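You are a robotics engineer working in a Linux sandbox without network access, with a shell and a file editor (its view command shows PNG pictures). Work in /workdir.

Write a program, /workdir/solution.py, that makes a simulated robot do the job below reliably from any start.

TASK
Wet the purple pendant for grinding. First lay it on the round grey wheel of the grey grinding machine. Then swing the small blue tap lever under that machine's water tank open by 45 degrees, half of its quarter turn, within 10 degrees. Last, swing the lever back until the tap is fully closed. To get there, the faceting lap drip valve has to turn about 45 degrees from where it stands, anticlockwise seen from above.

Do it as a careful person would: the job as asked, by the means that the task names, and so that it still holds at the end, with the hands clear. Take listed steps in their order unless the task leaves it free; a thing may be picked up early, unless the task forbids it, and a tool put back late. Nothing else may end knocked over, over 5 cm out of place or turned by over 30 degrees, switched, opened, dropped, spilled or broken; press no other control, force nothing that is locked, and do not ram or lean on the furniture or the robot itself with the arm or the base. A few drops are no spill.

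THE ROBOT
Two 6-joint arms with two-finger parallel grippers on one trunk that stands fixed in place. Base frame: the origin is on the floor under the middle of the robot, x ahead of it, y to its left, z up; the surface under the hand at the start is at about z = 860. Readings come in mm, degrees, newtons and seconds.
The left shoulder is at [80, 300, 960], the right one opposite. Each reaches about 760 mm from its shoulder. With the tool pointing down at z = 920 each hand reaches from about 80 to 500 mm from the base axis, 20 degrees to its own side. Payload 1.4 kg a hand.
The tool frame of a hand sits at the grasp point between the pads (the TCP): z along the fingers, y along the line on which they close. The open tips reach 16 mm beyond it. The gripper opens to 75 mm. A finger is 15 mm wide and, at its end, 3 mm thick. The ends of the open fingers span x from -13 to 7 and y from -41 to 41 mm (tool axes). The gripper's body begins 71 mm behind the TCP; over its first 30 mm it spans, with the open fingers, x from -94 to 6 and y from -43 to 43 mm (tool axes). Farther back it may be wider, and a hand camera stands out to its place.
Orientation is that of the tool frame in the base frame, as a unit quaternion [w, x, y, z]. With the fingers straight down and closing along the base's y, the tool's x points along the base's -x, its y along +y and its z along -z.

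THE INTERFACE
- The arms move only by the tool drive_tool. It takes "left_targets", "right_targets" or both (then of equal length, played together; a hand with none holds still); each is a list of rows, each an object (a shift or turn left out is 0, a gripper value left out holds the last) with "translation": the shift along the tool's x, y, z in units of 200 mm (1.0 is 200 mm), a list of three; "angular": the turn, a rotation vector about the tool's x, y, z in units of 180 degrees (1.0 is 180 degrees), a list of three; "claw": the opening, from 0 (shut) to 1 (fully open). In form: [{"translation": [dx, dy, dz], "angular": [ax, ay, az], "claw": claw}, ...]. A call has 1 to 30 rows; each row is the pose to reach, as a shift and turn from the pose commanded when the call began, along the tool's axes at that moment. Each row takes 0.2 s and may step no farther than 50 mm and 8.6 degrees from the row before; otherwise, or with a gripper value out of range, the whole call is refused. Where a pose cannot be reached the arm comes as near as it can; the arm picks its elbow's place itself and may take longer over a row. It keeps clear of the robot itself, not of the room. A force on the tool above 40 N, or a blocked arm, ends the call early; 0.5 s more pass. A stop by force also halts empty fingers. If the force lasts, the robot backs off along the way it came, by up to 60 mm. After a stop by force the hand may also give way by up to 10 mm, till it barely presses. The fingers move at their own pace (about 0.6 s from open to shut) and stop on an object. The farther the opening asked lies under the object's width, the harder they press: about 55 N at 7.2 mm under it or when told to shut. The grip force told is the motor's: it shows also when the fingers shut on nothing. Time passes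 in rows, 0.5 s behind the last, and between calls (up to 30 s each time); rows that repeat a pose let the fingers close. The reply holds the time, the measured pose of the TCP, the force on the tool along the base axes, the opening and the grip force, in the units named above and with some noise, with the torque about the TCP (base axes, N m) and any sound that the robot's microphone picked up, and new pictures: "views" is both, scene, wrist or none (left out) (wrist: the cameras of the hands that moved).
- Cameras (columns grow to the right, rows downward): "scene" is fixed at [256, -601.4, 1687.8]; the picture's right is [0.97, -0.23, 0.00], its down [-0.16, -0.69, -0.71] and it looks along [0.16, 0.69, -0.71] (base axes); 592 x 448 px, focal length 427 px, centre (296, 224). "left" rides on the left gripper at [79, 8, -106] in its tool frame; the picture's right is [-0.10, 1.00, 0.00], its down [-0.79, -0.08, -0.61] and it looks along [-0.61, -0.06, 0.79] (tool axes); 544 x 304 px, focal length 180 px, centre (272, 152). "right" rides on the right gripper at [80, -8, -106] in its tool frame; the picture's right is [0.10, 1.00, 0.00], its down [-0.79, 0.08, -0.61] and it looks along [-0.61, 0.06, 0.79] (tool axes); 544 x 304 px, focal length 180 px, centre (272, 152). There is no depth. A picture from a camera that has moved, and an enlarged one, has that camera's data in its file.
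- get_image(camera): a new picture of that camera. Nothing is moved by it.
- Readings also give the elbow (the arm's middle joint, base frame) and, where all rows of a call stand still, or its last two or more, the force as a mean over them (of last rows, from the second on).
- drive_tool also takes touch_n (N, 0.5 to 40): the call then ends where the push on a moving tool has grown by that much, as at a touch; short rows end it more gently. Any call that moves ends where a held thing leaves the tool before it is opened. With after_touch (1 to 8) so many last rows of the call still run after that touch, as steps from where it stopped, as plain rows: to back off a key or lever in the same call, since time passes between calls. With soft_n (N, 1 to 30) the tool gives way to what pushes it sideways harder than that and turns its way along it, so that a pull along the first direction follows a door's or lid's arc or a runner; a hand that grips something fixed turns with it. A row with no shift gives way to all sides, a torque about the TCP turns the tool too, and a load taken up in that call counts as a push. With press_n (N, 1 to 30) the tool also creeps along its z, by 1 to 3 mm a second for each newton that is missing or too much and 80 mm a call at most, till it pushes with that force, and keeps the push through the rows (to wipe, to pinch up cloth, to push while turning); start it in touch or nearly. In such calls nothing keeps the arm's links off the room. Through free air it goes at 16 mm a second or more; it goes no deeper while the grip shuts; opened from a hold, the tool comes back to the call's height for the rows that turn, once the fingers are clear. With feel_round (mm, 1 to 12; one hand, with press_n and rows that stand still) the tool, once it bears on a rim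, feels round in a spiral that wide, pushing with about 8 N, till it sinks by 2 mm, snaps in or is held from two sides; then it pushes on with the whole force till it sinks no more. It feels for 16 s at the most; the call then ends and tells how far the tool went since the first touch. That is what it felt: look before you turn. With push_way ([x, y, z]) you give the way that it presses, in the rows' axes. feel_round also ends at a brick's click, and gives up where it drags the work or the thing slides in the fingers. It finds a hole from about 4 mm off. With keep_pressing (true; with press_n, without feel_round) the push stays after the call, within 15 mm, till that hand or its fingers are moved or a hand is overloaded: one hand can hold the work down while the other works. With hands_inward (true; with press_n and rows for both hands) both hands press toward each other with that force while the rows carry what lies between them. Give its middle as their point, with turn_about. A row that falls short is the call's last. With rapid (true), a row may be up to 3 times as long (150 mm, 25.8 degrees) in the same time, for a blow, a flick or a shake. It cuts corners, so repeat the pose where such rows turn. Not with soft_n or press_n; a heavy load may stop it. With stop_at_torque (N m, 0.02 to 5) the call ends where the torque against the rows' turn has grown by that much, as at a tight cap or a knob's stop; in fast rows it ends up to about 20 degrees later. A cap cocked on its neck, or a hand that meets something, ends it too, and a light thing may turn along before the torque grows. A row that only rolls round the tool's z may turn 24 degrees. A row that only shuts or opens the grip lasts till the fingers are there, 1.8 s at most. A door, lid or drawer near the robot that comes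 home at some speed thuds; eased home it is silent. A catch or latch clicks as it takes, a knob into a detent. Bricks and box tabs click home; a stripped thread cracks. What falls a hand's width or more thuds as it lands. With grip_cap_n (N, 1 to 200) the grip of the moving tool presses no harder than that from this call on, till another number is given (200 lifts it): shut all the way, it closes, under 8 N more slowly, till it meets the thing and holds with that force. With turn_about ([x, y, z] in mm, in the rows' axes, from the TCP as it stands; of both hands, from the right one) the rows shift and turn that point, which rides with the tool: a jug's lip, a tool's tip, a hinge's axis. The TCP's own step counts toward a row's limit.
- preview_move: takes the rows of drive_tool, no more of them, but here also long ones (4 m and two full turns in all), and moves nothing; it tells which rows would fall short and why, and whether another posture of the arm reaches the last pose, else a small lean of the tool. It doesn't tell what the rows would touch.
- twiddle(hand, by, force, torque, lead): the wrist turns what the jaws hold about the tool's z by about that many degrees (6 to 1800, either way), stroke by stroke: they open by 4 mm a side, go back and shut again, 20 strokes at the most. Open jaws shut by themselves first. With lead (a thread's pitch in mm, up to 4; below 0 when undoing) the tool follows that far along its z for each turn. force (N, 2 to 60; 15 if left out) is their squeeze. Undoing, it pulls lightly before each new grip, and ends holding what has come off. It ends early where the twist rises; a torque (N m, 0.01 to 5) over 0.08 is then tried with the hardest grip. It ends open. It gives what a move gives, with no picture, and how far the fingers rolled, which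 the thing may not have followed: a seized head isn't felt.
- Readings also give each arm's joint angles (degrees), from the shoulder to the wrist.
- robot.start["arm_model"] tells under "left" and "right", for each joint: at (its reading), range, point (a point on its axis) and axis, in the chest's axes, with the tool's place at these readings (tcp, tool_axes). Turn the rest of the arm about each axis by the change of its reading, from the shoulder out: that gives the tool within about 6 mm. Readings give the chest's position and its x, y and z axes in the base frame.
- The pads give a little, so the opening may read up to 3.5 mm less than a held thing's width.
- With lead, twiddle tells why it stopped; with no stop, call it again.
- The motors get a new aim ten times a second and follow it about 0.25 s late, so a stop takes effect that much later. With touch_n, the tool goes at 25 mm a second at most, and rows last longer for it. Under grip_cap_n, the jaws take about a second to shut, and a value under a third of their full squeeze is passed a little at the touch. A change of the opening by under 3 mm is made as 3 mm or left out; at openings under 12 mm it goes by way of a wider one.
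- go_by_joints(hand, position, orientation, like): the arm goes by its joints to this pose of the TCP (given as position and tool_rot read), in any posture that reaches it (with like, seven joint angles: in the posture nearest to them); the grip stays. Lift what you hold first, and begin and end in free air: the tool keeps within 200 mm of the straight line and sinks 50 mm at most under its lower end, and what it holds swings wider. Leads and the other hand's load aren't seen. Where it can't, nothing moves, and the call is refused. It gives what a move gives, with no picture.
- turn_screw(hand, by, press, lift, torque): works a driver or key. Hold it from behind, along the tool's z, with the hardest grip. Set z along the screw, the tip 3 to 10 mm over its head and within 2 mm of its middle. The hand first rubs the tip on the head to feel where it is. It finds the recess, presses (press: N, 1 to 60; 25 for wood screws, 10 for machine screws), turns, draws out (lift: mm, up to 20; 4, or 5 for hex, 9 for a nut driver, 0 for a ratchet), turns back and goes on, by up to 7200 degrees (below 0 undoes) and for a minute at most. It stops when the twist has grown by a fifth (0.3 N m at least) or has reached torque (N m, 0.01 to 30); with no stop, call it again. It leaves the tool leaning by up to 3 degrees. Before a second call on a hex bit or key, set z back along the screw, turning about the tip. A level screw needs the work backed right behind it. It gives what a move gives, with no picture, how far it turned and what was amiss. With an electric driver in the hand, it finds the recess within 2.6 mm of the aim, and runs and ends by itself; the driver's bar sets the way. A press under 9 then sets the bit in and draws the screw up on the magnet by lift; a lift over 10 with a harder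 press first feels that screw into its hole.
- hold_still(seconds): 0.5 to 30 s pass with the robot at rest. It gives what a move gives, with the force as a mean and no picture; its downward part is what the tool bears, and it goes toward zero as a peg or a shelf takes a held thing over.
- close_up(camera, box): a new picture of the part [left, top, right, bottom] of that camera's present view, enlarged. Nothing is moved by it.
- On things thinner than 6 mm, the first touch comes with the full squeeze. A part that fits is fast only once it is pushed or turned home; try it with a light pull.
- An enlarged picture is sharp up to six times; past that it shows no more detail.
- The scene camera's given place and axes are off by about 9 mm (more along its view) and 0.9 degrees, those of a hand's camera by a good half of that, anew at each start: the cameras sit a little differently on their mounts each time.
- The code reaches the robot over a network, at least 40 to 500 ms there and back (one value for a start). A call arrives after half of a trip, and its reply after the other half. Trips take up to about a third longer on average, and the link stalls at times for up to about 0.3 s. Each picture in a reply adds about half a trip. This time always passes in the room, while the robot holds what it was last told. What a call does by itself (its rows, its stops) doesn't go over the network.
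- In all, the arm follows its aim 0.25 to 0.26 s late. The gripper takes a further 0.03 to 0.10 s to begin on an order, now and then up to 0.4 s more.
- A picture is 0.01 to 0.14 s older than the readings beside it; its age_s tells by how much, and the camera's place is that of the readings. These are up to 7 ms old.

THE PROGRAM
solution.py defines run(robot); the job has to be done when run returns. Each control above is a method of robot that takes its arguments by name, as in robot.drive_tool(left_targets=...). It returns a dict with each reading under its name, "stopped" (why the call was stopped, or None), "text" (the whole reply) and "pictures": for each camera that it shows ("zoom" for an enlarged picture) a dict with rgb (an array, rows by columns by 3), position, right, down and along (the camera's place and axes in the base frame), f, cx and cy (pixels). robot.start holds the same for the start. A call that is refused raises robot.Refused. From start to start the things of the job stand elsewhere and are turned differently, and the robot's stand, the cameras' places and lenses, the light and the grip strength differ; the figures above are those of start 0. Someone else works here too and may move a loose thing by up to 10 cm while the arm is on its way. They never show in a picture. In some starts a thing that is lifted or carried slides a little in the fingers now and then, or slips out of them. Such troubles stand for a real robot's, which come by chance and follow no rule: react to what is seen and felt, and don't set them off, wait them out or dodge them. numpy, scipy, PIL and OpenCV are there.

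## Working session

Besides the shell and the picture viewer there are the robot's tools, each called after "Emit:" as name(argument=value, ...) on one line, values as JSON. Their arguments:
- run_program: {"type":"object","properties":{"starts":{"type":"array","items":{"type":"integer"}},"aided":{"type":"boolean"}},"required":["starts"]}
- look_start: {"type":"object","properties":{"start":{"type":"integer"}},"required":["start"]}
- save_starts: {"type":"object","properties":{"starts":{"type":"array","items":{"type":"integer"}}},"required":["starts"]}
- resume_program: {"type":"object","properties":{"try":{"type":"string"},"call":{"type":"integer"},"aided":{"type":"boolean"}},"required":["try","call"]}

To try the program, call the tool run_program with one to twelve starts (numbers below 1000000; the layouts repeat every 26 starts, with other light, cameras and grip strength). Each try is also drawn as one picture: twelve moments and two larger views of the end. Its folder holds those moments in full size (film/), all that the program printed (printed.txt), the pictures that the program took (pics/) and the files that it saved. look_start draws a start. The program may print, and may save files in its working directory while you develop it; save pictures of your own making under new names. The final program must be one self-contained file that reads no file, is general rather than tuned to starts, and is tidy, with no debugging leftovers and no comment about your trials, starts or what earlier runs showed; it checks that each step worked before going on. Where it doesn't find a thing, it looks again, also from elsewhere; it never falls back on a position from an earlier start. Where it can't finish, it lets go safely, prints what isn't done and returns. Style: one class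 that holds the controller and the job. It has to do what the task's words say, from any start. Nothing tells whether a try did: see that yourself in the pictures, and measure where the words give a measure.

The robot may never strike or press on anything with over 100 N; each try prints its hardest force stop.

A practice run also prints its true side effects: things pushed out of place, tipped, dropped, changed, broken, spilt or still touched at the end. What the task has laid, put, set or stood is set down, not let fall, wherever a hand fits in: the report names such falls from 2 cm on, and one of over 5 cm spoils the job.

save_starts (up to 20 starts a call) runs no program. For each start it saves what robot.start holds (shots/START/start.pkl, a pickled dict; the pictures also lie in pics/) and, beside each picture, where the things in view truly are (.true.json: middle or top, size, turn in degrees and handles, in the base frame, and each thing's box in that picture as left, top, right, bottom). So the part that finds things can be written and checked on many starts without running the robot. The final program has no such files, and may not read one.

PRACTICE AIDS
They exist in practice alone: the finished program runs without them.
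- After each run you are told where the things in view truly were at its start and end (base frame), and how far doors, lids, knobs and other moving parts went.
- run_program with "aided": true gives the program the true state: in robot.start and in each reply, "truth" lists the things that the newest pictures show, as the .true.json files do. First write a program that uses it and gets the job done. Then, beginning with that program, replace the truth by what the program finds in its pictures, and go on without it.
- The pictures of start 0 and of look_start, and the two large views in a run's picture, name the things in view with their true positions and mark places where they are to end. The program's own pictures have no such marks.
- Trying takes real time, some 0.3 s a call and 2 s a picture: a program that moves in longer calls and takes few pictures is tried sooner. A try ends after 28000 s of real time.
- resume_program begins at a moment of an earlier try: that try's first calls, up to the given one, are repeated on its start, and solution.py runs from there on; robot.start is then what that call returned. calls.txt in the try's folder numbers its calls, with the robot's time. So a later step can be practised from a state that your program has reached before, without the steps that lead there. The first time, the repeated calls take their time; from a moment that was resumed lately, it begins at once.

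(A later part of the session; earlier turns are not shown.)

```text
truly, at the end (base frame, mm): dull pendant middle [628.0, 123.0, 961.0], turned 139.0 degrees; faceting lap wheel middle [660.0, 110.0, 947.0], turned to 0.0 degrees (shut 0.0, open 360.0); faceting lap drip valve middle [725.0, 185.0, 1045.0], turned to 0.0 degrees (shut 0.0, open 90.0); faceting lap power switch middle [478.0, 220.0, 946.0], turned to -28.0 degrees (shut -28.0, open 28.0); dull pendant middle [410.0, 298.0, 867.0], turned 90.0 degrees; bead drill power switch middle [488.0, -470.0, 926.0], turned to -28.0 degrees (shut -28.0, open 28.0); dull pendant middle [505.0, 298.0, 867.0], turned 90.0 degrees; dull pendant middle [505.0, 358.0, 867.0], turned 90.0 degrees; coolant cap middle [644.0, 355.0, 978.0], turned -90.0 degrees; coolant bottle middle [644.0, 355.0, 921.0], turned -90.0 degrees; bead drill ram middle [620.0, -550.0, 1055.0], slid to -0.0 (shut 0.0, open 35.0); bead drill chuck middle [620.0, -550.0, 998.0], turned to 0.0 degrees (shut 0.0, open 360.0); shell disc middle [410.0, -745.0, 863.0], turned 90.0 degrees; bead drill lever middle [584.0, -623.0, 1193.0], turned to -0.0 degrees (shut 0.0, open 60.0); shell disc middle [505.0, -745.0, 863.0], turned 90.0 degrees; shell disc middle [410.0, -805.0, 863.0], turned 90.0 degrees
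truly, parts that move: faceting lap wheel turns from 0 (shut) to 360 (open) degrees: 0 at the start, 0 to 0 on the way, 0 at the end; faceting lap drip valve turns from 0 (shut) to 90 (open) degrees: 0 at the start, 0 to 43.9 on the way, 0 at the end; bead drill power switch turns from -28 (shut) to 28 (open) degrees: -28 at the start, -28 to -28 on the way, -28 at the end; faceting lap power switch turns from -28 (shut) to 28 (open) degrees: -28 at the start, -28 to -28 on the way, -28 at the end; machine bench second drawer slides from 0 (shut) to 320 (open) mm: 0 at the start, 0 to 0 on the way, 0 at the end; bead drill chuck turns from 0 (shut) to 360 (open) degrees: 0 at the start, 0 to 0 on the way, 0 at the end; bead drill ram slides from 0 (shut) to 35 (open) mm: -0 at the start, -0 to -0 on the way, -0 at the end; bead drill lever turns from 0 (shut) to 60 (open) degrees: -0 at the start, -0 to -0 on the way, -0 at the end

start 119: the program ran to its end; ended at 151 s after 138 calls; force stops 0; side effects: none; picture: runs/016_start119/film.png
truly, at the start (base frame, mm): dull pendant middle [362.0, 289.0, 867.0], turned -83.0 degrees; faceting lap wheel middle [660.0, 110.0, 947.0], turned to 0.0 degrees (shut 0.0, open 360.0); faceting lap drip valve middle [725.0, 185.0, 1045.0], turned to 0.0 degrees (shut 0.0, open 90.0); dull pendant middle [410.0, 538.0, 867.0], turned 90.0 degrees; dop stick middle [410.0, -115.0, 918.0], turned 90.0 degrees; bead drill power switch middle [488.0, -470.0, 926.0], turned to -28.0 degrees (shut -28.0, open 28.0); dop stick middle [505.0, -115.0, 918.0], turned 90.0 degrees; dull pendant middle [505.0, 598.0, 867.0], turned 90.0 degrees; dull pendant middle [505.0, 538.0, 867.0], turned 90.0 degrees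; bead tumbler start button middle [486.0, 750.0, 928.0], slid to -0.0 (shut 0.0, open 6.0); bead tumbler timer dial middle [486.0, 810.0, 932.0], turned to 0.0 degrees (shut 0.0, open 180.0); bead tumbler power switch middle [478.0, 875.0, 936.0], turned to -28.0 degrees (shut -28.0, open 28.0); machine bench second drawer middle [457.0, 50.0, 755.0], slid to 0.0 (shut 0.0, open 320.0); faceting lap power switch middle [478.0, 220.0, 946.0], turned to -28.0 degrees (shut -28.0, open 28.0)
truly, at the end (base frame, mm): dull pendant middle [629.0, 121.0, 961.0], turned -86.0 degrees; faceting lap wheel middle [660.0, 110.0, 947.0], turned to -1.5 degrees (shut 0.0, open 360.0); faceting lap drip valve middle [725.0, 185.0, 1045.0], turned to 0.0 degrees (shut 0.0, open 90.0); faceting lap power switch middle [478.0, 220.0, 946.0], turned to -28.0 degrees (shut -28.0, open 28.0); bead drill power switch middle [488.0, -470.0, 926.0], turned to -28.0 degrees (shut -28.0, open 28.0); dull pendant middle [410.0, 538.0, 867.0], turned 90.0 degrees; coolant cap middle [644.0, 355.0, 978.0], turned -90.0 degrees; coolant bottle middle [644.0, 355.0, 921.0], turned -90.0 degrees; dull pendant middle [505.0, 538.0, 867.0], turned 90.0 degrees; bead drill ram middle [620.0, -550.0, 1055.0], slid to -0.0 (shut 0.0, open 35.0); bead drill chuck middle [620.0, -550.0, 998.0], turned to 0.0 degrees (shut 0.0, open 360.0); shell disc middle [410.0, -745.0, 863.0], turned 90.0 degrees; bead drill lever middle [584.0, -623.0, 1193.0], turned to -0.0 degrees (shut 0.0, open 60.0); dull pendant middle [505.0, 598.0, 867.0], turned 90.0 degrees; shell disc middle [505.0, -745.0, 863.0], turned 90.0 degrees; machine bench second drawer middle [457.0, 50.0, 755.0], slid to 0.0 (shut 0.0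, open 320.0)
truly, parts that move: faceting lap wheel turns from 0 (shut) to 360 (open) degrees: 0 at the start, -1.5 to 0 on the way, -1.5 at the end; faceting lap drip valve turns from 0 (shut) to 90 (open) degrees: 0 at the start, 0 to 43.1 on the way, 0 at the end; bead drill power switch turns from -28 (shut) to 28 (open) degrees: -28 at the start, -28 to -28 on the way, -28 at the end; bead tumbler start button slides from 0 (shut) to 6 (open) mm: -0 at the start, -0 to -0 on the way, -0 at the end; bead tumbler timer dial turns from 0 (shut) to 180 (open) degrees: 0 at the start, 0 to 0 on the way, 0 at the end; bead tumbler power switch turns from -28 (shut) to 28 (open) degrees: -28 at the start, -28 to -28 on the way, -28 at the end; machine bench second drawer slides from 0 (shut) to 320 (open) mm: 0 at the start, 0 to 0 on the way, 0 at the end; faceting lap power switch turns from -28 (shut) to 28 (open) degrees: -28 at the start, -28 to -28 on the way, -28 at the end

start 120: the program ran to its end; ended at 225 s after 230 calls; force stops 0; side effects: none; picture: runs/016_start120/film.png
truly, at the start (base frame, mm): dull pendant middle [363.0, 121.0, 867.0], turned -34.0 degrees; faceting lap wheel middle [660.0, 10.0, 947.0], turned to 0.0 degrees (shut 0.0, open 360.0); faceting lap drip valve middle [725.0, 85.0, 1045.0], turned to 0.0 degrees (shut 0.0, open 90.0); dop stick middle [410.0, -215.0, 918.0], turned 90.0 degrees; dull pendant middle [410.0, 418.0, 867.0], turned 90.0 degrees; dop stick middle [505.0, -215.0, 918.0], turned 90.0 degrees; dull pendant middle [505.0, 418.0, 867.0], turned 90.0 degrees; faceting lap power switch middle [478.0, 120.0, 946.0], turned to -28.0 degrees (shut -28.0, open 28.0); dull pendant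 middle [505.0, 478.0, 867.0], turned 90.0 degrees; coolant bottle middle [644.0, 255.0, 921.0], turned -90.0 degrees; coolant cap middle [644.0, 255.0, 978.0], turned -90.0 degrees; machine bench second drawer middle [457.0, -50.0, 755.0], slid to 0.0 (shut 0.0, open 320.0); fine grit tin middle [742.0, 235.0, 887.0], turned -112.0 degrees; drill bits tin middle [742.0, -455.0, 887.0], turned -78.0 degrees; faceting lap cord middle [800.0, -168.0, 883.0]; coarse grit tin middle [840.0, 235.0, 887.0], turned -112.0 degrees
truly, at the end (base frame, mm): dull pendant middle [633.0, 27.0, 961.0], turned -50.0 degrees; faceting lap wheel middle [660.0, 10.0, 947.0], turned to -12.7 degrees (shut 0.0, open 360.0); faceting lap drip valve middle [725.0, 85.0, 1045.0], turned to 0.0 degrees (shut 0.0, open 90.0); dull pendant middle [410.0, 418.0, 867.0], turned 90.0 degrees; faceting lap power switch middle [478.0, 120.0, 946.0], turned to -28.0 degrees (shut -28.0, open 28.0); bead drill power switch middle [488.0, -570.0, 926.0], turned to -28.0 degrees (shut -28.0, open 28.0); dull pendant middle [505.0, 418.0, 867.0], turned 90.0 degrees; dull pendant middle [505.0, 478.0, 867.0], turned 90.0 degrees; dop stick middle [410.0, -215.0, 918.0], turned 90.0 degrees; coolant cap middle [644.0, 255.0, 978.0], turned -90.0 degrees; coolant bottle middle [644.0, 255.0, 921.0], turned -90.0 degrees; dop stick middle [505.0, -215.0, 918.0], turned 90.0 degrees; bead drill ram middle [620.0, -650.0, 1055.0], slid to -0.0 (shut 0.0, open 35.0); bead drill chuck middle [620.0, -650.0, 998.0], turned to 0.0 degrees (shut 0.0, open 360.0); bead drill lever middle [584.0, -723.0, 1193.0], turned to -0.0 degrees (shut 0.0, open 60.0); fine grit tin middle [742.0, 235.0, 887.0], turned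 -112.0 degrees
truly, parts that move: faceting lap wheel turns from 0 (shut) to 360 (open) degrees: 0 at the start, -12.7 to 0 on the way, -12.7 at the end; faceting lap drip valve turns from 0 (shut) to 90 (open) degrees: 0 at the start, 0 to 54.4 on the way, 0 at the end; faceting lap power switch turns from -28 (shut) to 28 (open) degrees: -28 at the start, -28 to -28 on the way, -28 at the end; machine bench second drawer slides from 0 (shut) to 320 (open) mm: 0 at the start, 0 to 0 on the way, 0 at the end; bead drill power switch turns from -28 (shut) to 28 (open) degrees: -28 at the start, -28 to -28 on the way, -28 at the end; bead drill ram slides from 0 (shut) to 35 (open) mm: -0 at the start, -0 to -0 on the way, -0 at the end; bead drill chuck turns from 0 (shut) to 360 (open) degrees: 0 at the start, 0 to 0 on the way, 0 at the end; bead drill lever turns from 0 (shut) to 60 (open) degrees: -0 at the start, -0 to -0 on the way, -0 at the end

start 121: the program ran to its end; ended at 149 s after 134 calls; force stops 0; side effects: none; picture: runs/016_start121/film.png
truly, at the start (base frame, mm): dull pendant middle [364.0, 154.0, 867.0], turned 51.0 degrees; faceting lap wheel middle [660.0, 110.0, 947.0], turned to 0.0 degrees (shut 0.0, open 360.0); faceting lap drip valve middle [725.0, 185.0, 1045.0], turned to 0.0 degrees (shut 0.0, open 90.0); dull pendant middle [410.0, 426.0, 867.0], turned 90.0 degrees; dop stick middle [410.0, -115.0, 918.0], turned 90.0 degrees; bead drill power switch middle [488.0, -470.0, 926.0], turned to -28.0 degrees (shut -28.0, open 28.0); faceting lap power switch middle [478.0, 220.0, 946.0], turned to -28.0 degrees (shut -28.0, open 28.0); dop stick middle [505.0, -115.0, 918.0], turned 90.0 degrees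; dull pendant middle [505.0, 426.0, 867.0], turned 90.0 degrees; dull pendant middle [505.0, 486.0, 867.0], turned 90.0 degrees; machine bench second drawer middle [457.0, 50.0, 755.0], slid to 0.0 (shut 0.0, open 320.0); coolant bottle middle [644.0, 355.0, 921.0], turned -90.0 degrees; drill bits tin middle [742.0, -355.0, 887.0], turned -78.0 degrees; coolant cap middle [644.0, 355.0, 978.0], turned -90.0 degrees; fine grit tin middle [742.0, 335.0, 887.0], turned -112.0 degrees; drill oil bottle middle [840.0, -355.0, 921.0], turned -97.0 degrees
truly, at the end (base frame, mm): dull pendant middle [628.0, 119.0, 961.0], turned 51.0 degrees; faceting lap wheel middle [660.0, 110.0, 947.0], turned to 0.0 degrees (shut 0.0, open 360.0); faceting lap drip valve middle [725.0, 185.0, 1045.0], turned to 0.0 degrees (shut 0.0, open 90.0); faceting lap power switch middle [478.0, 220.0, 946.0], turned to -28.0 degrees (shut -28.0, open 28.0); bead drill power switch middle [488.0, -470.0, 926.0], turned to -28.0 degrees (shut -28.0, open 28.0); dull pendant middle [410.0, 426.0, 867.0], turned 90.0 degrees; dull pendant middle [505.0, 426.0, 867.0], turned 90.0 degrees; dull pendant middle [505.0, 486.0, 867.0], turned 90.0 degrees; coolant cap middle [644.0, 355.0, 978.0], turned -90.0 degrees; coolant bottle middle [644.0, 355.0, 921.0], turned -90.0 degrees; bead drill ram middle [620.0, -550.0, 1055.0], slid to -0.0 (shut 0.0, open 35.0); bead drill chuck middle [620.0, -550.0, 998.0], turned to 0.0 degrees (shut 0.0, open 360.0); shell disc middle [410.0, -745.0, 863.0], turned 90.0 degrees; bead drill lever middle [584.0, -623.0, 1193.0], turned to -0.0 degrees (shut 0.0, open 60.0); dop stick middle [410.0, -115.0, 918.0], turned 90.0 degrees; shell disc middle [505.0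, -745.0, 863.0], turned 90.0 degrees
truly, parts that move: faceting lap wheel turns from 0 (shut) to 360 (open) degrees: 0 at the start, 0 to 0 on the way, 0 at the end; faceting lap drip valve turns from 0 (shut) to 90 (open) degrees: 0 at the start, 0 to 46.2 on the way, 0 at the end; bead drill power switch turns from -28 (shut) to 28 (open) degrees: -28 at the start, -28 to -28 on the way, -28 at the end; faceting lap power switch turns from -28 (shut) to 28 (open) degrees: -28 at the start, -28 to -28 on the way, -28 at the end; machine bench second drawer slides from 0 (shut) to 320 (open) mm: 0 at the start, 0 to 0 on the way, 0 at the end; bead drill ram slides from 0 (shut) to 35 (open) mm: -0 at the start, -0 to -0 on the way, -0 at the end; bead drill chuck turns from 0 (shut) to 360 (open) degrees: 0 at the start, 0 to 0 on the way, 0 at the end; bead drill lever turns from 0 (shut) to 60 (open) degrees: -0 at the start, -0 to -0 on the way, -0 at the end

start 124: the program ran to its end; ended at 143 s after 135 calls; force stops 0; side effects: none; picture: runs/016_start124/film.png
truly, at the start (base frame, mm): dull pendant middle [383.0, 77.0, 867.0], turned -120.0 degrees; faceting lap wheel middle [660.0, 160.0, 947.0], turned to 0.0 degrees (shut 0.0, open 360.0); faceting lap drip valve middle [725.0, 235.0, 1045.0], turned to 0.0 degrees (shut 0.0, open 90.0); dull pendant middle [410.0, 372.0, 867.0], turned 90.0 degrees; bead drill power switch middle [488.0, -420.0, 926.0], turned to -28.0 degrees (shut -28.0, open 28.0); faceting lap power switch middle [478.0, 270.0, 946.0], turned to -28.0 degrees (shut -28.0, open 28.0); dull pendant middle [505.0, 372.0, 867.0], turned 90.0 degrees; dop stick middle [410.0, -65.0, 918.0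], turned 90.0 degrees; dop stick middle [505.0, -65.0, 918.0], turned 90.0 degrees; machine bench second drawer middle [457.0, 100.0, 755.0], slid to 0.0 (shut 0.0, open 320.0); bead drill chuck middle [620.0, -500.0, 998.0], turned to 0.0 degrees (shut 0.0, open 360.0); bead drill ram middle [620.0, -500.0, 1055.0], slid to -0.0 (shut 0.0, open 35.0); drill bits tin middle [742.0, -305.0, 887.0], turned -78.0 degrees; coolant bottle middle [644.0, 405.0, 921.0], turned -90.0 degrees; shell disc middle [505.0, -695.0, 863.0], turned 90.0 degrees; drill oil bottle middle [840.0, -305.0, 921.0], turned -97.0 degrees
truly, at the end (base frame, mm): dull pendant middle [628.0, 167.0, 961.0], turned -77.0 degrees; faceting lap wheel middle [660.0, 160.0, 947.0], turned to 3.4 degrees (shut 0.0, open 360.0); faceting lap drip valve middle [725.0, 235.0, 1045.0], turned to 0.0 degrees (shut 0.0, open 90.0); faceting lap power switch middle [478.0, 270.0, 946.0], turned to -28.0 degrees (shut -28.0, open 28.0); dull pendant middle [410.0, 372.0, 867.0], turned 90.0 degrees; bead drill power switch middle [488.0, -420.0, 926.0], turned to -28.0 degrees (shut -28.0, open 28.0); dull pendant middle [505.0, 372.0, 867.0], turned 90.0 degrees; shell disc middle [410.0, -695.0, 863.0], turned 90.0 degrees; bead drill ram middle [620.0, -500.0, 1055.0], slid to -0.0 (shut 0.0, open 35.0); bead drill chuck middle [620.0, -500.0, 998.0], turned to 0.0 degrees (shut 0.0, open 360.0); bead drill lever middle [584.0, -573.0, 1193.0], turned to -0.0 degrees (shut 0.0, open 60.0); shell disc middle [505.0, -695.0, 863.0], turned 90.0 degrees; shell disc middle [410.0, -755.0, 863.0], turned 90.0 degrees; machine bench second drawer middle [457.0, 100.0, 755.0], slid to 0.0 (shut 0.0, open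 320.0); dop stick middle [410.0, -65.0, 918.0], turned 90.0 degrees; dop stick middle [505.0, -65.0, 918.0], turned 90.0 degrees
truly, parts that move: faceting lap wheel turns from 0 (shut) to 360 (open) degrees: 0 at the start, 0 to 3.4 on the way, 3.4 at the end; faceting lap drip valve turns from 0 (shut) to 90 (open) degrees: 0 at the start, 0 to 41.7 on the way, 0 at the end; bead drill power switch turns from -28 (shut) to 28 (open) degrees: -28 at the start, -28 to -28 on the way, -28 at the end; faceting lap power switch turns from -28 (shut) to 28 (open) degrees: -28 at the start, -28 to -28 on the way, -28 at the end; machine bench second drawer slides from 0 (shut) to 320 (open) mm: 0 at the start, 0 to 0 on the way, 0 at the end; bead drill chuck turns from 0 (shut) to 360 (open) degrees: 0 at the start, 0 to 0 on the way, 0 at the end; bead drill ram slides from 0 (shut) to 35 (open) mm: -0 at the start, -0 to -0 on the way, -0 at the end; bead drill lever turns from 0 (shut) to 60 (open) degrees: -0 at the start, -0 to -0 on the way, -0 at the end

start 125: the program ran to its end; ended at 187 s after 145 calls; force stops 0; side effects: none; picture: runs/016_start125/film.png
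truly, at the start (base frame, mm): dull pendant middle [405.0, 137.0, 867.0], turned -118.0 degrees; faceting lap wheel middle [660.0, 160.0, 947.0], turned to 0.0 degrees (shut 0.0, open 360.0); faceting lap drip valve middle [725.0, 235.0, 1045.0], turned to 0.0 degrees (shut 0.0, open 90.0); bead drill power switch middle [488.0, -420.0, 926.0], turned to -28.0 degrees (shut -28.0, open 28.0); dop stick middle [410.0, -65.0, 918.0], turned 90.0 degrees; dop stick middle [505.0, -65.0, 918.0], turned 90.0 degrees; machine bench second drawer middle [457.0, 100.0, 755.0], slid to 0.0 (shut 0.0, open 320.0); dull pendant middle [410.0, 590.0, 867.0], turned 90.0 degrees; bead drill chuck middle [620.0, -500.0, 998.0], turned to 0.0 degrees (shut 0.0, open 360.0); bead drill ram middle [620.0, -500.0, 1055.0], slid to -0.0 (shut 0.0, open 35.0); drill bits tin middle [742.0, -305.0, 887.0], turned -78.0 degrees; dull pendant middle [505.0, 590.0, 867.0], turned 90.0 degrees; coolant bottle middle [644.0, 405.0, 921.0], turned -90.0 degrees; coolant cap middle [644.0, 405.0, 978.0], turned -90.0 degrees; dull pendant middle [505.0, 650.0, 867.0], turned 90.0 degrees; fine grit tin middle [742.0, 385.0, 887.0], turned -112.0 degrees
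truly, at the end (base frame, mm): dull pendant middle [627.0, 167.0, 961.0], turned -124.0 degrees; faceting lap wheel middle [660.0, 160.0, 947.0], turned to -0.0 degrees (shut 0.0, open 360.0); faceting lap drip valve middle [725.0, 235.0, 1045.0], turned to 0.0 degrees (shut 0.0, open 90.0); faceting lap power switch middle [478.0, 270.0, 946.0], turned to -28.0 degrees (shut -28.0, open 28.0); bead drill power switch middle [488.0, -420.0, 926.0], turned to -28.0 degrees (shut -28.0, open 28.0); shell disc middle [410.0, -695.0, 863.0], turned 90.0 degrees; coolant cap middle [644.0, 405.0, 978.0], turned -90.0 degrees; bead drill ram middle [620.0, -500.0, 1055.0], slid to -0.0 (shut 0.0, open 35.0); bead drill chuck middle [620.0, -500.0, 998.0], turned to 0.0 degrees (shut 0.0, open 360.0); bead drill lever middle [584.0, -573.0, 1193.0], turned to -0.0 degrees (shut 0.0, open 60.0); coolant bottle middle [644.0, 405.0, 921.0], turned -90.0 degrees; shell disc middle [410.0, -755.0, 863.0], turned 90.0 degrees; shell disc middle [505.0, -695.0, 863.0], turned 90.0 degrees; machine bench second drawer middle [457.0, 100.0, 755.0], slid to 0.0 (shut 0.0, open 320.0); dop stick middle [410.0, -65.0, 918.0], turned 90.0 degrees; dop stick middle [505.0, -65.0, 918.0], turned 90.0 degrees
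truly, parts that move: faceting lap wheel turns from 0 (shut) to 360 (open) degrees: 0 at the start, 0 to 0 on the way, -0 at the end; faceting lap drip valve turns from 0 (shut) to 90 (open) degrees: 0 at the start, 0 to 46.5 on the way, 0 at the end; bead drill power switch turns from -28 (shut) to 28 (open) degrees: -28 at the start, -28 to -28 on the way, -28 at the end; machine bench second drawer slides from 0 (shut) to 320 (open) mm: 0 at the start, 0 to 0 on the way, 0 at the end; bead drill chuck turns from 0 (shut) to 360 (open) degrees: 0 at the start, 0 to 0 on the way, 0 at the end; bead drill ram slides from 0 (shut) to 35 (open) mm: -0 at the start, -0 to -0 on the way, -0 at the end; bead drill lever turns from 0 (shut) to 60 (open) degrees: -0 at the start, -0 to -0 on the way, -0 at the end; faceting lap power switch turns from -28 (shut) to 28 (open) degrees: -28 at the start, -28 to -28 on the way, -28 at the end

start 129: the program ran to its end; ended at 120 s after 133 calls; force stops 0; side effects: none; picture: runs/016_start129/film.png
truly, at the start (base frame, mm): dull pendant middle [482.0, 257.0, 867.0], turned -70.0 degrees; faceting lap wheel middle [672.0, 474.0, 947.0], turned to 0.0 degrees (shut 0.0, open 360.0); faceting lap drip valve middle [665.0, 573.0, 1045.0], turned to 0.0 degrees (shut 0.0, open 90.0); faceting lap power switch middle [466.0, 423.0, 946.0], turned to -28.0 degrees (shut -28.0, open 28.0); dull pendant middle [335.0, 457.0, 867.0], turned 135.0 degrees; machine bench second drawer middle [571.0, 288.0, 755.0], slid to 0.0 (shut 0.0, open 320.0); dull pendant middle [402.0, 524.0, 867.0], turned 135.0 degrees; dull pendant middle [360.0, 566.0, 867.0], turned 135.0 degrees; dop stick middle [654.0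, 138.0, 918.0], turned 135.0 degrees; dop stick middle [721.0, 205.0, 918.0], turned 135.0 degrees; coolant bottle middle [487.0, 636.0, 921.0], turned -45.0 degrees; coolant cap middle [487.0, 636.0, 978.0], turned -45.0 degrees; fine grit tin middle [571.0, 691.0, 887.0], turned -67.0 degrees
truly, at the end (base frame, mm): dull pendant middle [641.0, 463.0, 961.0], turned -50.0 degrees; faceting lap wheel middle [672.0, 474.0, 947.0], turned to -0.0 degrees (shut 0.0, open 360.0); faceting lap drip valve middle [665.0, 573.0, 1045.0], turned to 0.0 degrees (shut 0.0, open 90.0); faceting lap power switch middle [466.0, 423.0, 946.0], turned to -28.0 degrees (shut -28.0, open 28.0); dull pendant middle [335.0, 457.0, 867.0], turned 135.0 degrees; dull pendant middle [402.0, 524.0, 867.0], turned 135.0 degrees; dull pendant middle [360.0, 566.0, 867.0], turned 135.0 degrees; machine bench second drawer middle [571.0, 288.0, 755.0], slid to 0.0 (shut 0.0, open 320.0); coolant cap middle [487.0, 636.0, 978.0], turned -45.0 degrees; dop stick middle [654.0, 138.0, 918.0], turned 135.0 degrees; coolant bottle middle [487.0, 636.0, 921.0], turned -45.0 degrees; dop stick middle [721.0, 205.0, 918.0], turned 135.0 degrees
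truly, parts that move: faceting lap wheel turns from 0 (shut) to 360 (open) degrees: 0 at the start, 0 to 0 on the way, -0 at the end; faceting lap drip valve turns from 0 (shut) to 90 (open) degrees: 0 at the start, 0 to 44 on the way, 0 at the end; faceting lap power switch turns from -28 (shut) to 28 (open) degrees: -28 at the start, -28 to -28 on the way, -28 at the end; machine bench second drawer slides from 0 (shut) to 320 (open) mm: 0 at the start, 0 to 0 on the way, 0 at the end

start 112: the program ran to its end; ended at 167 s after 144 calls; force stops 0; side effects: none; picture: runs/016_start112/film.png
truly, at the start (base frame, mm): dull pendant middle [410.0, -14.0, 867.0], turned 122.0 degrees; faceting lap wheel middle [660.0, 10.0, 947.0], turned to 0.0 degrees (shut 0.0, open 360.0); faceting lap drip valve middle [725.0, 85.0, 1045.0], turned to 0.0 degrees (shut 0.0, open 90.0); dop stick middle [410.0, -215.0, 918.0], turned 90.0 degrees; dull pendant middle [410.0, 338.0, 867.0], turned 90.0 degrees; dop stick middle [505.0, -215.0, 918.0], turned 90.0 degrees; dull pendant middle [505.0, 338.0, 867.0], turned 90.0 degrees; dull pendant middle [505.0, 398.0, 867.0], turned 90.0 degrees; faceting lap power switch middle [478.0, 120.0, 946.0], turned to -28.0 degrees (shut -28.0, open 28.0); bead drill power switch middle [488.0, -570.0, 926.0], turned to -28.0 degrees (shut -28.0, open 28.0); machine bench second drawer middle [457.0, -50.0, 755.0], slid to 0.0 (shut 0.0, open 320.0); coolant bottle middle [644.0, 255.0, 921.0], turned -90.0 degrees; coolant cap middle [644.0, 255.0, 978.0], turned -90.0 degrees; drill bits tin middle [742.0, -455.0, 887.0], turned -78.0 degrees; faceting lap cord middle [800.0, -168.0, 883.0]; bead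 drill chuck middle [620.0, -650.0, 998.0], turned to 0.0 degrees (shut 0.0, open 360.0)
truly, at the end (base frame, mm): dull pendant middle [628.0, 21.0, 961.0], turned 141.0 degrees; faceting lap wheel middle [660.0, 10.0, 947.0], turned to -0.0 degrees (shut 0.0, open 360.0); faceting lap drip valve middle [725.0, 85.0, 1045.0], turned to 0.0 degrees (shut 0.0, open 90.0); dull pendant middle [410.0, 338.0, 867.0], turned 90.0 degrees; dull pendant middle [505.0, 338.0, 867.0], turned 90.0 degrees; faceting lap power switch middle [478.0, 120.0, 946.0], turned to -28.0 degrees (shut -28.0, open 28.0); bead drill power switch middle [488.0, -570.0, 926.0], turned to -28.0 degrees (shut -28.0, open 28.0); dull pendant middle [505.0, 398.0, 867.0], turned 90.0 degrees; coolant cap middle [644.0, 255.0, 978.0], turned -90.0 degrees; dop stick middle [410.0, -215.0, 918.0], turned 90.0 degrees; coolant bottle middle [644.0, 255.0, 921.0], turned -90.0 degrees; dop stick middle [505.0, -215.0, 918.0], turned 90.0 degrees; bead drill ram middle [620.0, -650.0, 1055.0], slid to -0.0 (shut 0.0, open 35.0); bead drill chuck middle [620.0, -650.0, 998.0], turned to 0.0 degrees (shut 0.0, open 360.0); bead drill lever middle [584.0, -723.0, 1193.0], turned to -0.0 degrees (shut 0.0, open 60.0); fine grit tin middle [742.0, 235.0, 887.0], turned -112.0 degrees
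truly, parts that move: faceting lap wheel turns from 0 (shut) to 360 (open) degrees: 0 at the start, 0 to 0 on the way, -0 at the end; faceting lap drip valve turns from 0 (shut) to 90 (open) degrees: 0 at the start, 0 to 43.7 on the way, 0 at the end; faceting lap power switch turns from -28 (shut) to 28 (open) degrees: -28 at the start, -28 to -28 on the way, -28 at the end; bead drill power switch turns from -28 (shut) to 28 (open) degrees: -28 at the start, -28 to -28 on the way, -28 at the end; machine bench second drawer slides from 0 (shut) to 320 (open) mm: 0 at the start, 0 to 0 on the way, 0 at the end; bead drill chuck turns from 0 (shut) to 360 (open) degrees: 0 at the start, 0 to 0 on the way, 0 at the end; bead drill ram slides from 0 (shut) to 35 (open) mm: -0 at the start, -0 to -0 on the way, -0 at the end; bead drill lever turns from 0 (shut) to 60 (open) degrees: -0 at the start, -0 to -0 on the way, -0 at the end

start 123: the program ran to its end; ended at 162 s after 158 calls; force stops 0; side effects: none; picture: runs/016_start123/film.png
truly, at the start (base frame, mm): dull pendant middle [403.0, -149.0, 867.0], turned -114.0 degrees; faceting lap wheel middle [660.0, 10.0, 947.0], turned to 0.0 degrees (shut 0.0, open 360.0); faceting lap drip valve middle [725.0, 85.0, 1045.0], turned to 0.0 degrees (shut 0.0, open 90.0); dull pendant middle [410.0, 224.0, 867.0], turned 90.0 degrees; dop stick middle [410.0, -215.0, 918.0], turned 90.0 degrees; dull pendant middle [505.0, 284.0, 867.0], turned 90.0 degrees; dull pendant middle [505.0, 224.0, 867.0], turned 90.0 degrees; dop stick middle [505.0, -215.0, 918.0], turned 90.0 degrees; faceting lap power switch middle [478.0, 120.0, 946.0], turned to -28.0 degrees (shut -28.0, open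 28.0); coolant bottle middle [644.0, 255.0, 921.0], turned -90.0 degrees; bead drill power switch middle [488.0, -570.0, 926.0], turned to -28.0 degrees (shut -28.0, open 28.0); machine bench second drawer middle [457.0, -50.0, 755.0], slid to 0.0 (shut 0.0, open 320.0); fine grit tin middle [742.0, 235.0, 887.0], turned -112.0 degrees; drill bits tin middle [742.0, -455.0, 887.0], turned -78.0 degrees; faceting lap cord middle [800.0, -168.0, 883.0]; bead drill ram middle [620.0, -650.0, 1055.0], slid to -0.0 (shut 0.0, open 35.0)
truly, at the end (base frame, mm): dull pendant middle [630.0, 23.0, 961.0], turned -93.0 degrees; faceting lap wheel middle [660.0, 10.0, 947.0], turned to -0.7 degrees (shut 0.0, open 360.0); faceting lap drip valve middle [725.0, 85.0, 1045.0], turned to 0.0 degrees (shut 0.0, open 90.0); dull pendant middle [410.0, 224.0, 867.0], turned 90.0 degrees; dull pendant middle [505.0, 284.0, 867.0], turned 90.0 degrees; bead drill power switch middle [488.0, -570.0, 926.0], turned to -28.0 degrees (shut -28.0, open 28.0); dop stick middle [410.0, -215.0, 918.0], turned 90.0 degrees; coolant cap middle [644.0, 255.0, 978.0], turned -90.0 degrees; coolant bottle middle [644.0, 255.0, 921.0], turned -90.0 degrees; dop stick middle [505.0, -215.0, 918.0], turned 90.0 degrees; bead drill ram middle [620.0, -650.0, 1055.0], slid to -0.0 (shut 0.0, open 35.0); bead drill chuck middle [620.0, -650.0, 998.0], turned to 0.0 degrees (shut 0.0, open 360.0); bead drill lever middle [584.0, -723.0, 1193.0], turned to -0.0 degrees (shut 0.0, open 60.0); fine grit tin middle [742.0, 235.0, 887.0], turned -112.0 degrees; shell disc middle [410.0, -845.0, 863.0], turned 90.0 degrees
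truly, parts that move: faceting lap wheel turns from 0 (shut) to 360 (open) degrees: 0 at the start, -0.7 to 0 on the way, -0.7 at the end; faceting lap drip valve turns from 0 (shut) to 90 (open) degrees: 0 at the start, 0 to 45.5 on the way, 0 at the end; faceting lap power switch turns from -28 (shut) to 28 (open) degrees: -28 at the start, -28 to -28 on the way, -28 at the end; bead drill power switch turns from -28 (shut) to 28 (open) degrees: -28 at the start, -28 to -28 on the way, -28 at the end; machine bench second drawer slides from 0 (shut) to 320 (open) mm: 0 at the start, 0 to 0 on the way, 0 at the end; bead drill ram slides from 0 (shut) to 35 (open) mm: -0 at the start, -0 to -0 on the way, -0 at the end; bead drill lever turns from 0 (shut) to 60 (open) degrees: -0 at the start, -0 to -0 on the way, -0 at the end; bead drill chuck turns from 0 (shut) to 360 (open) degrees: 0 at the start, 0 to 0 on the way, 0 at the end
```

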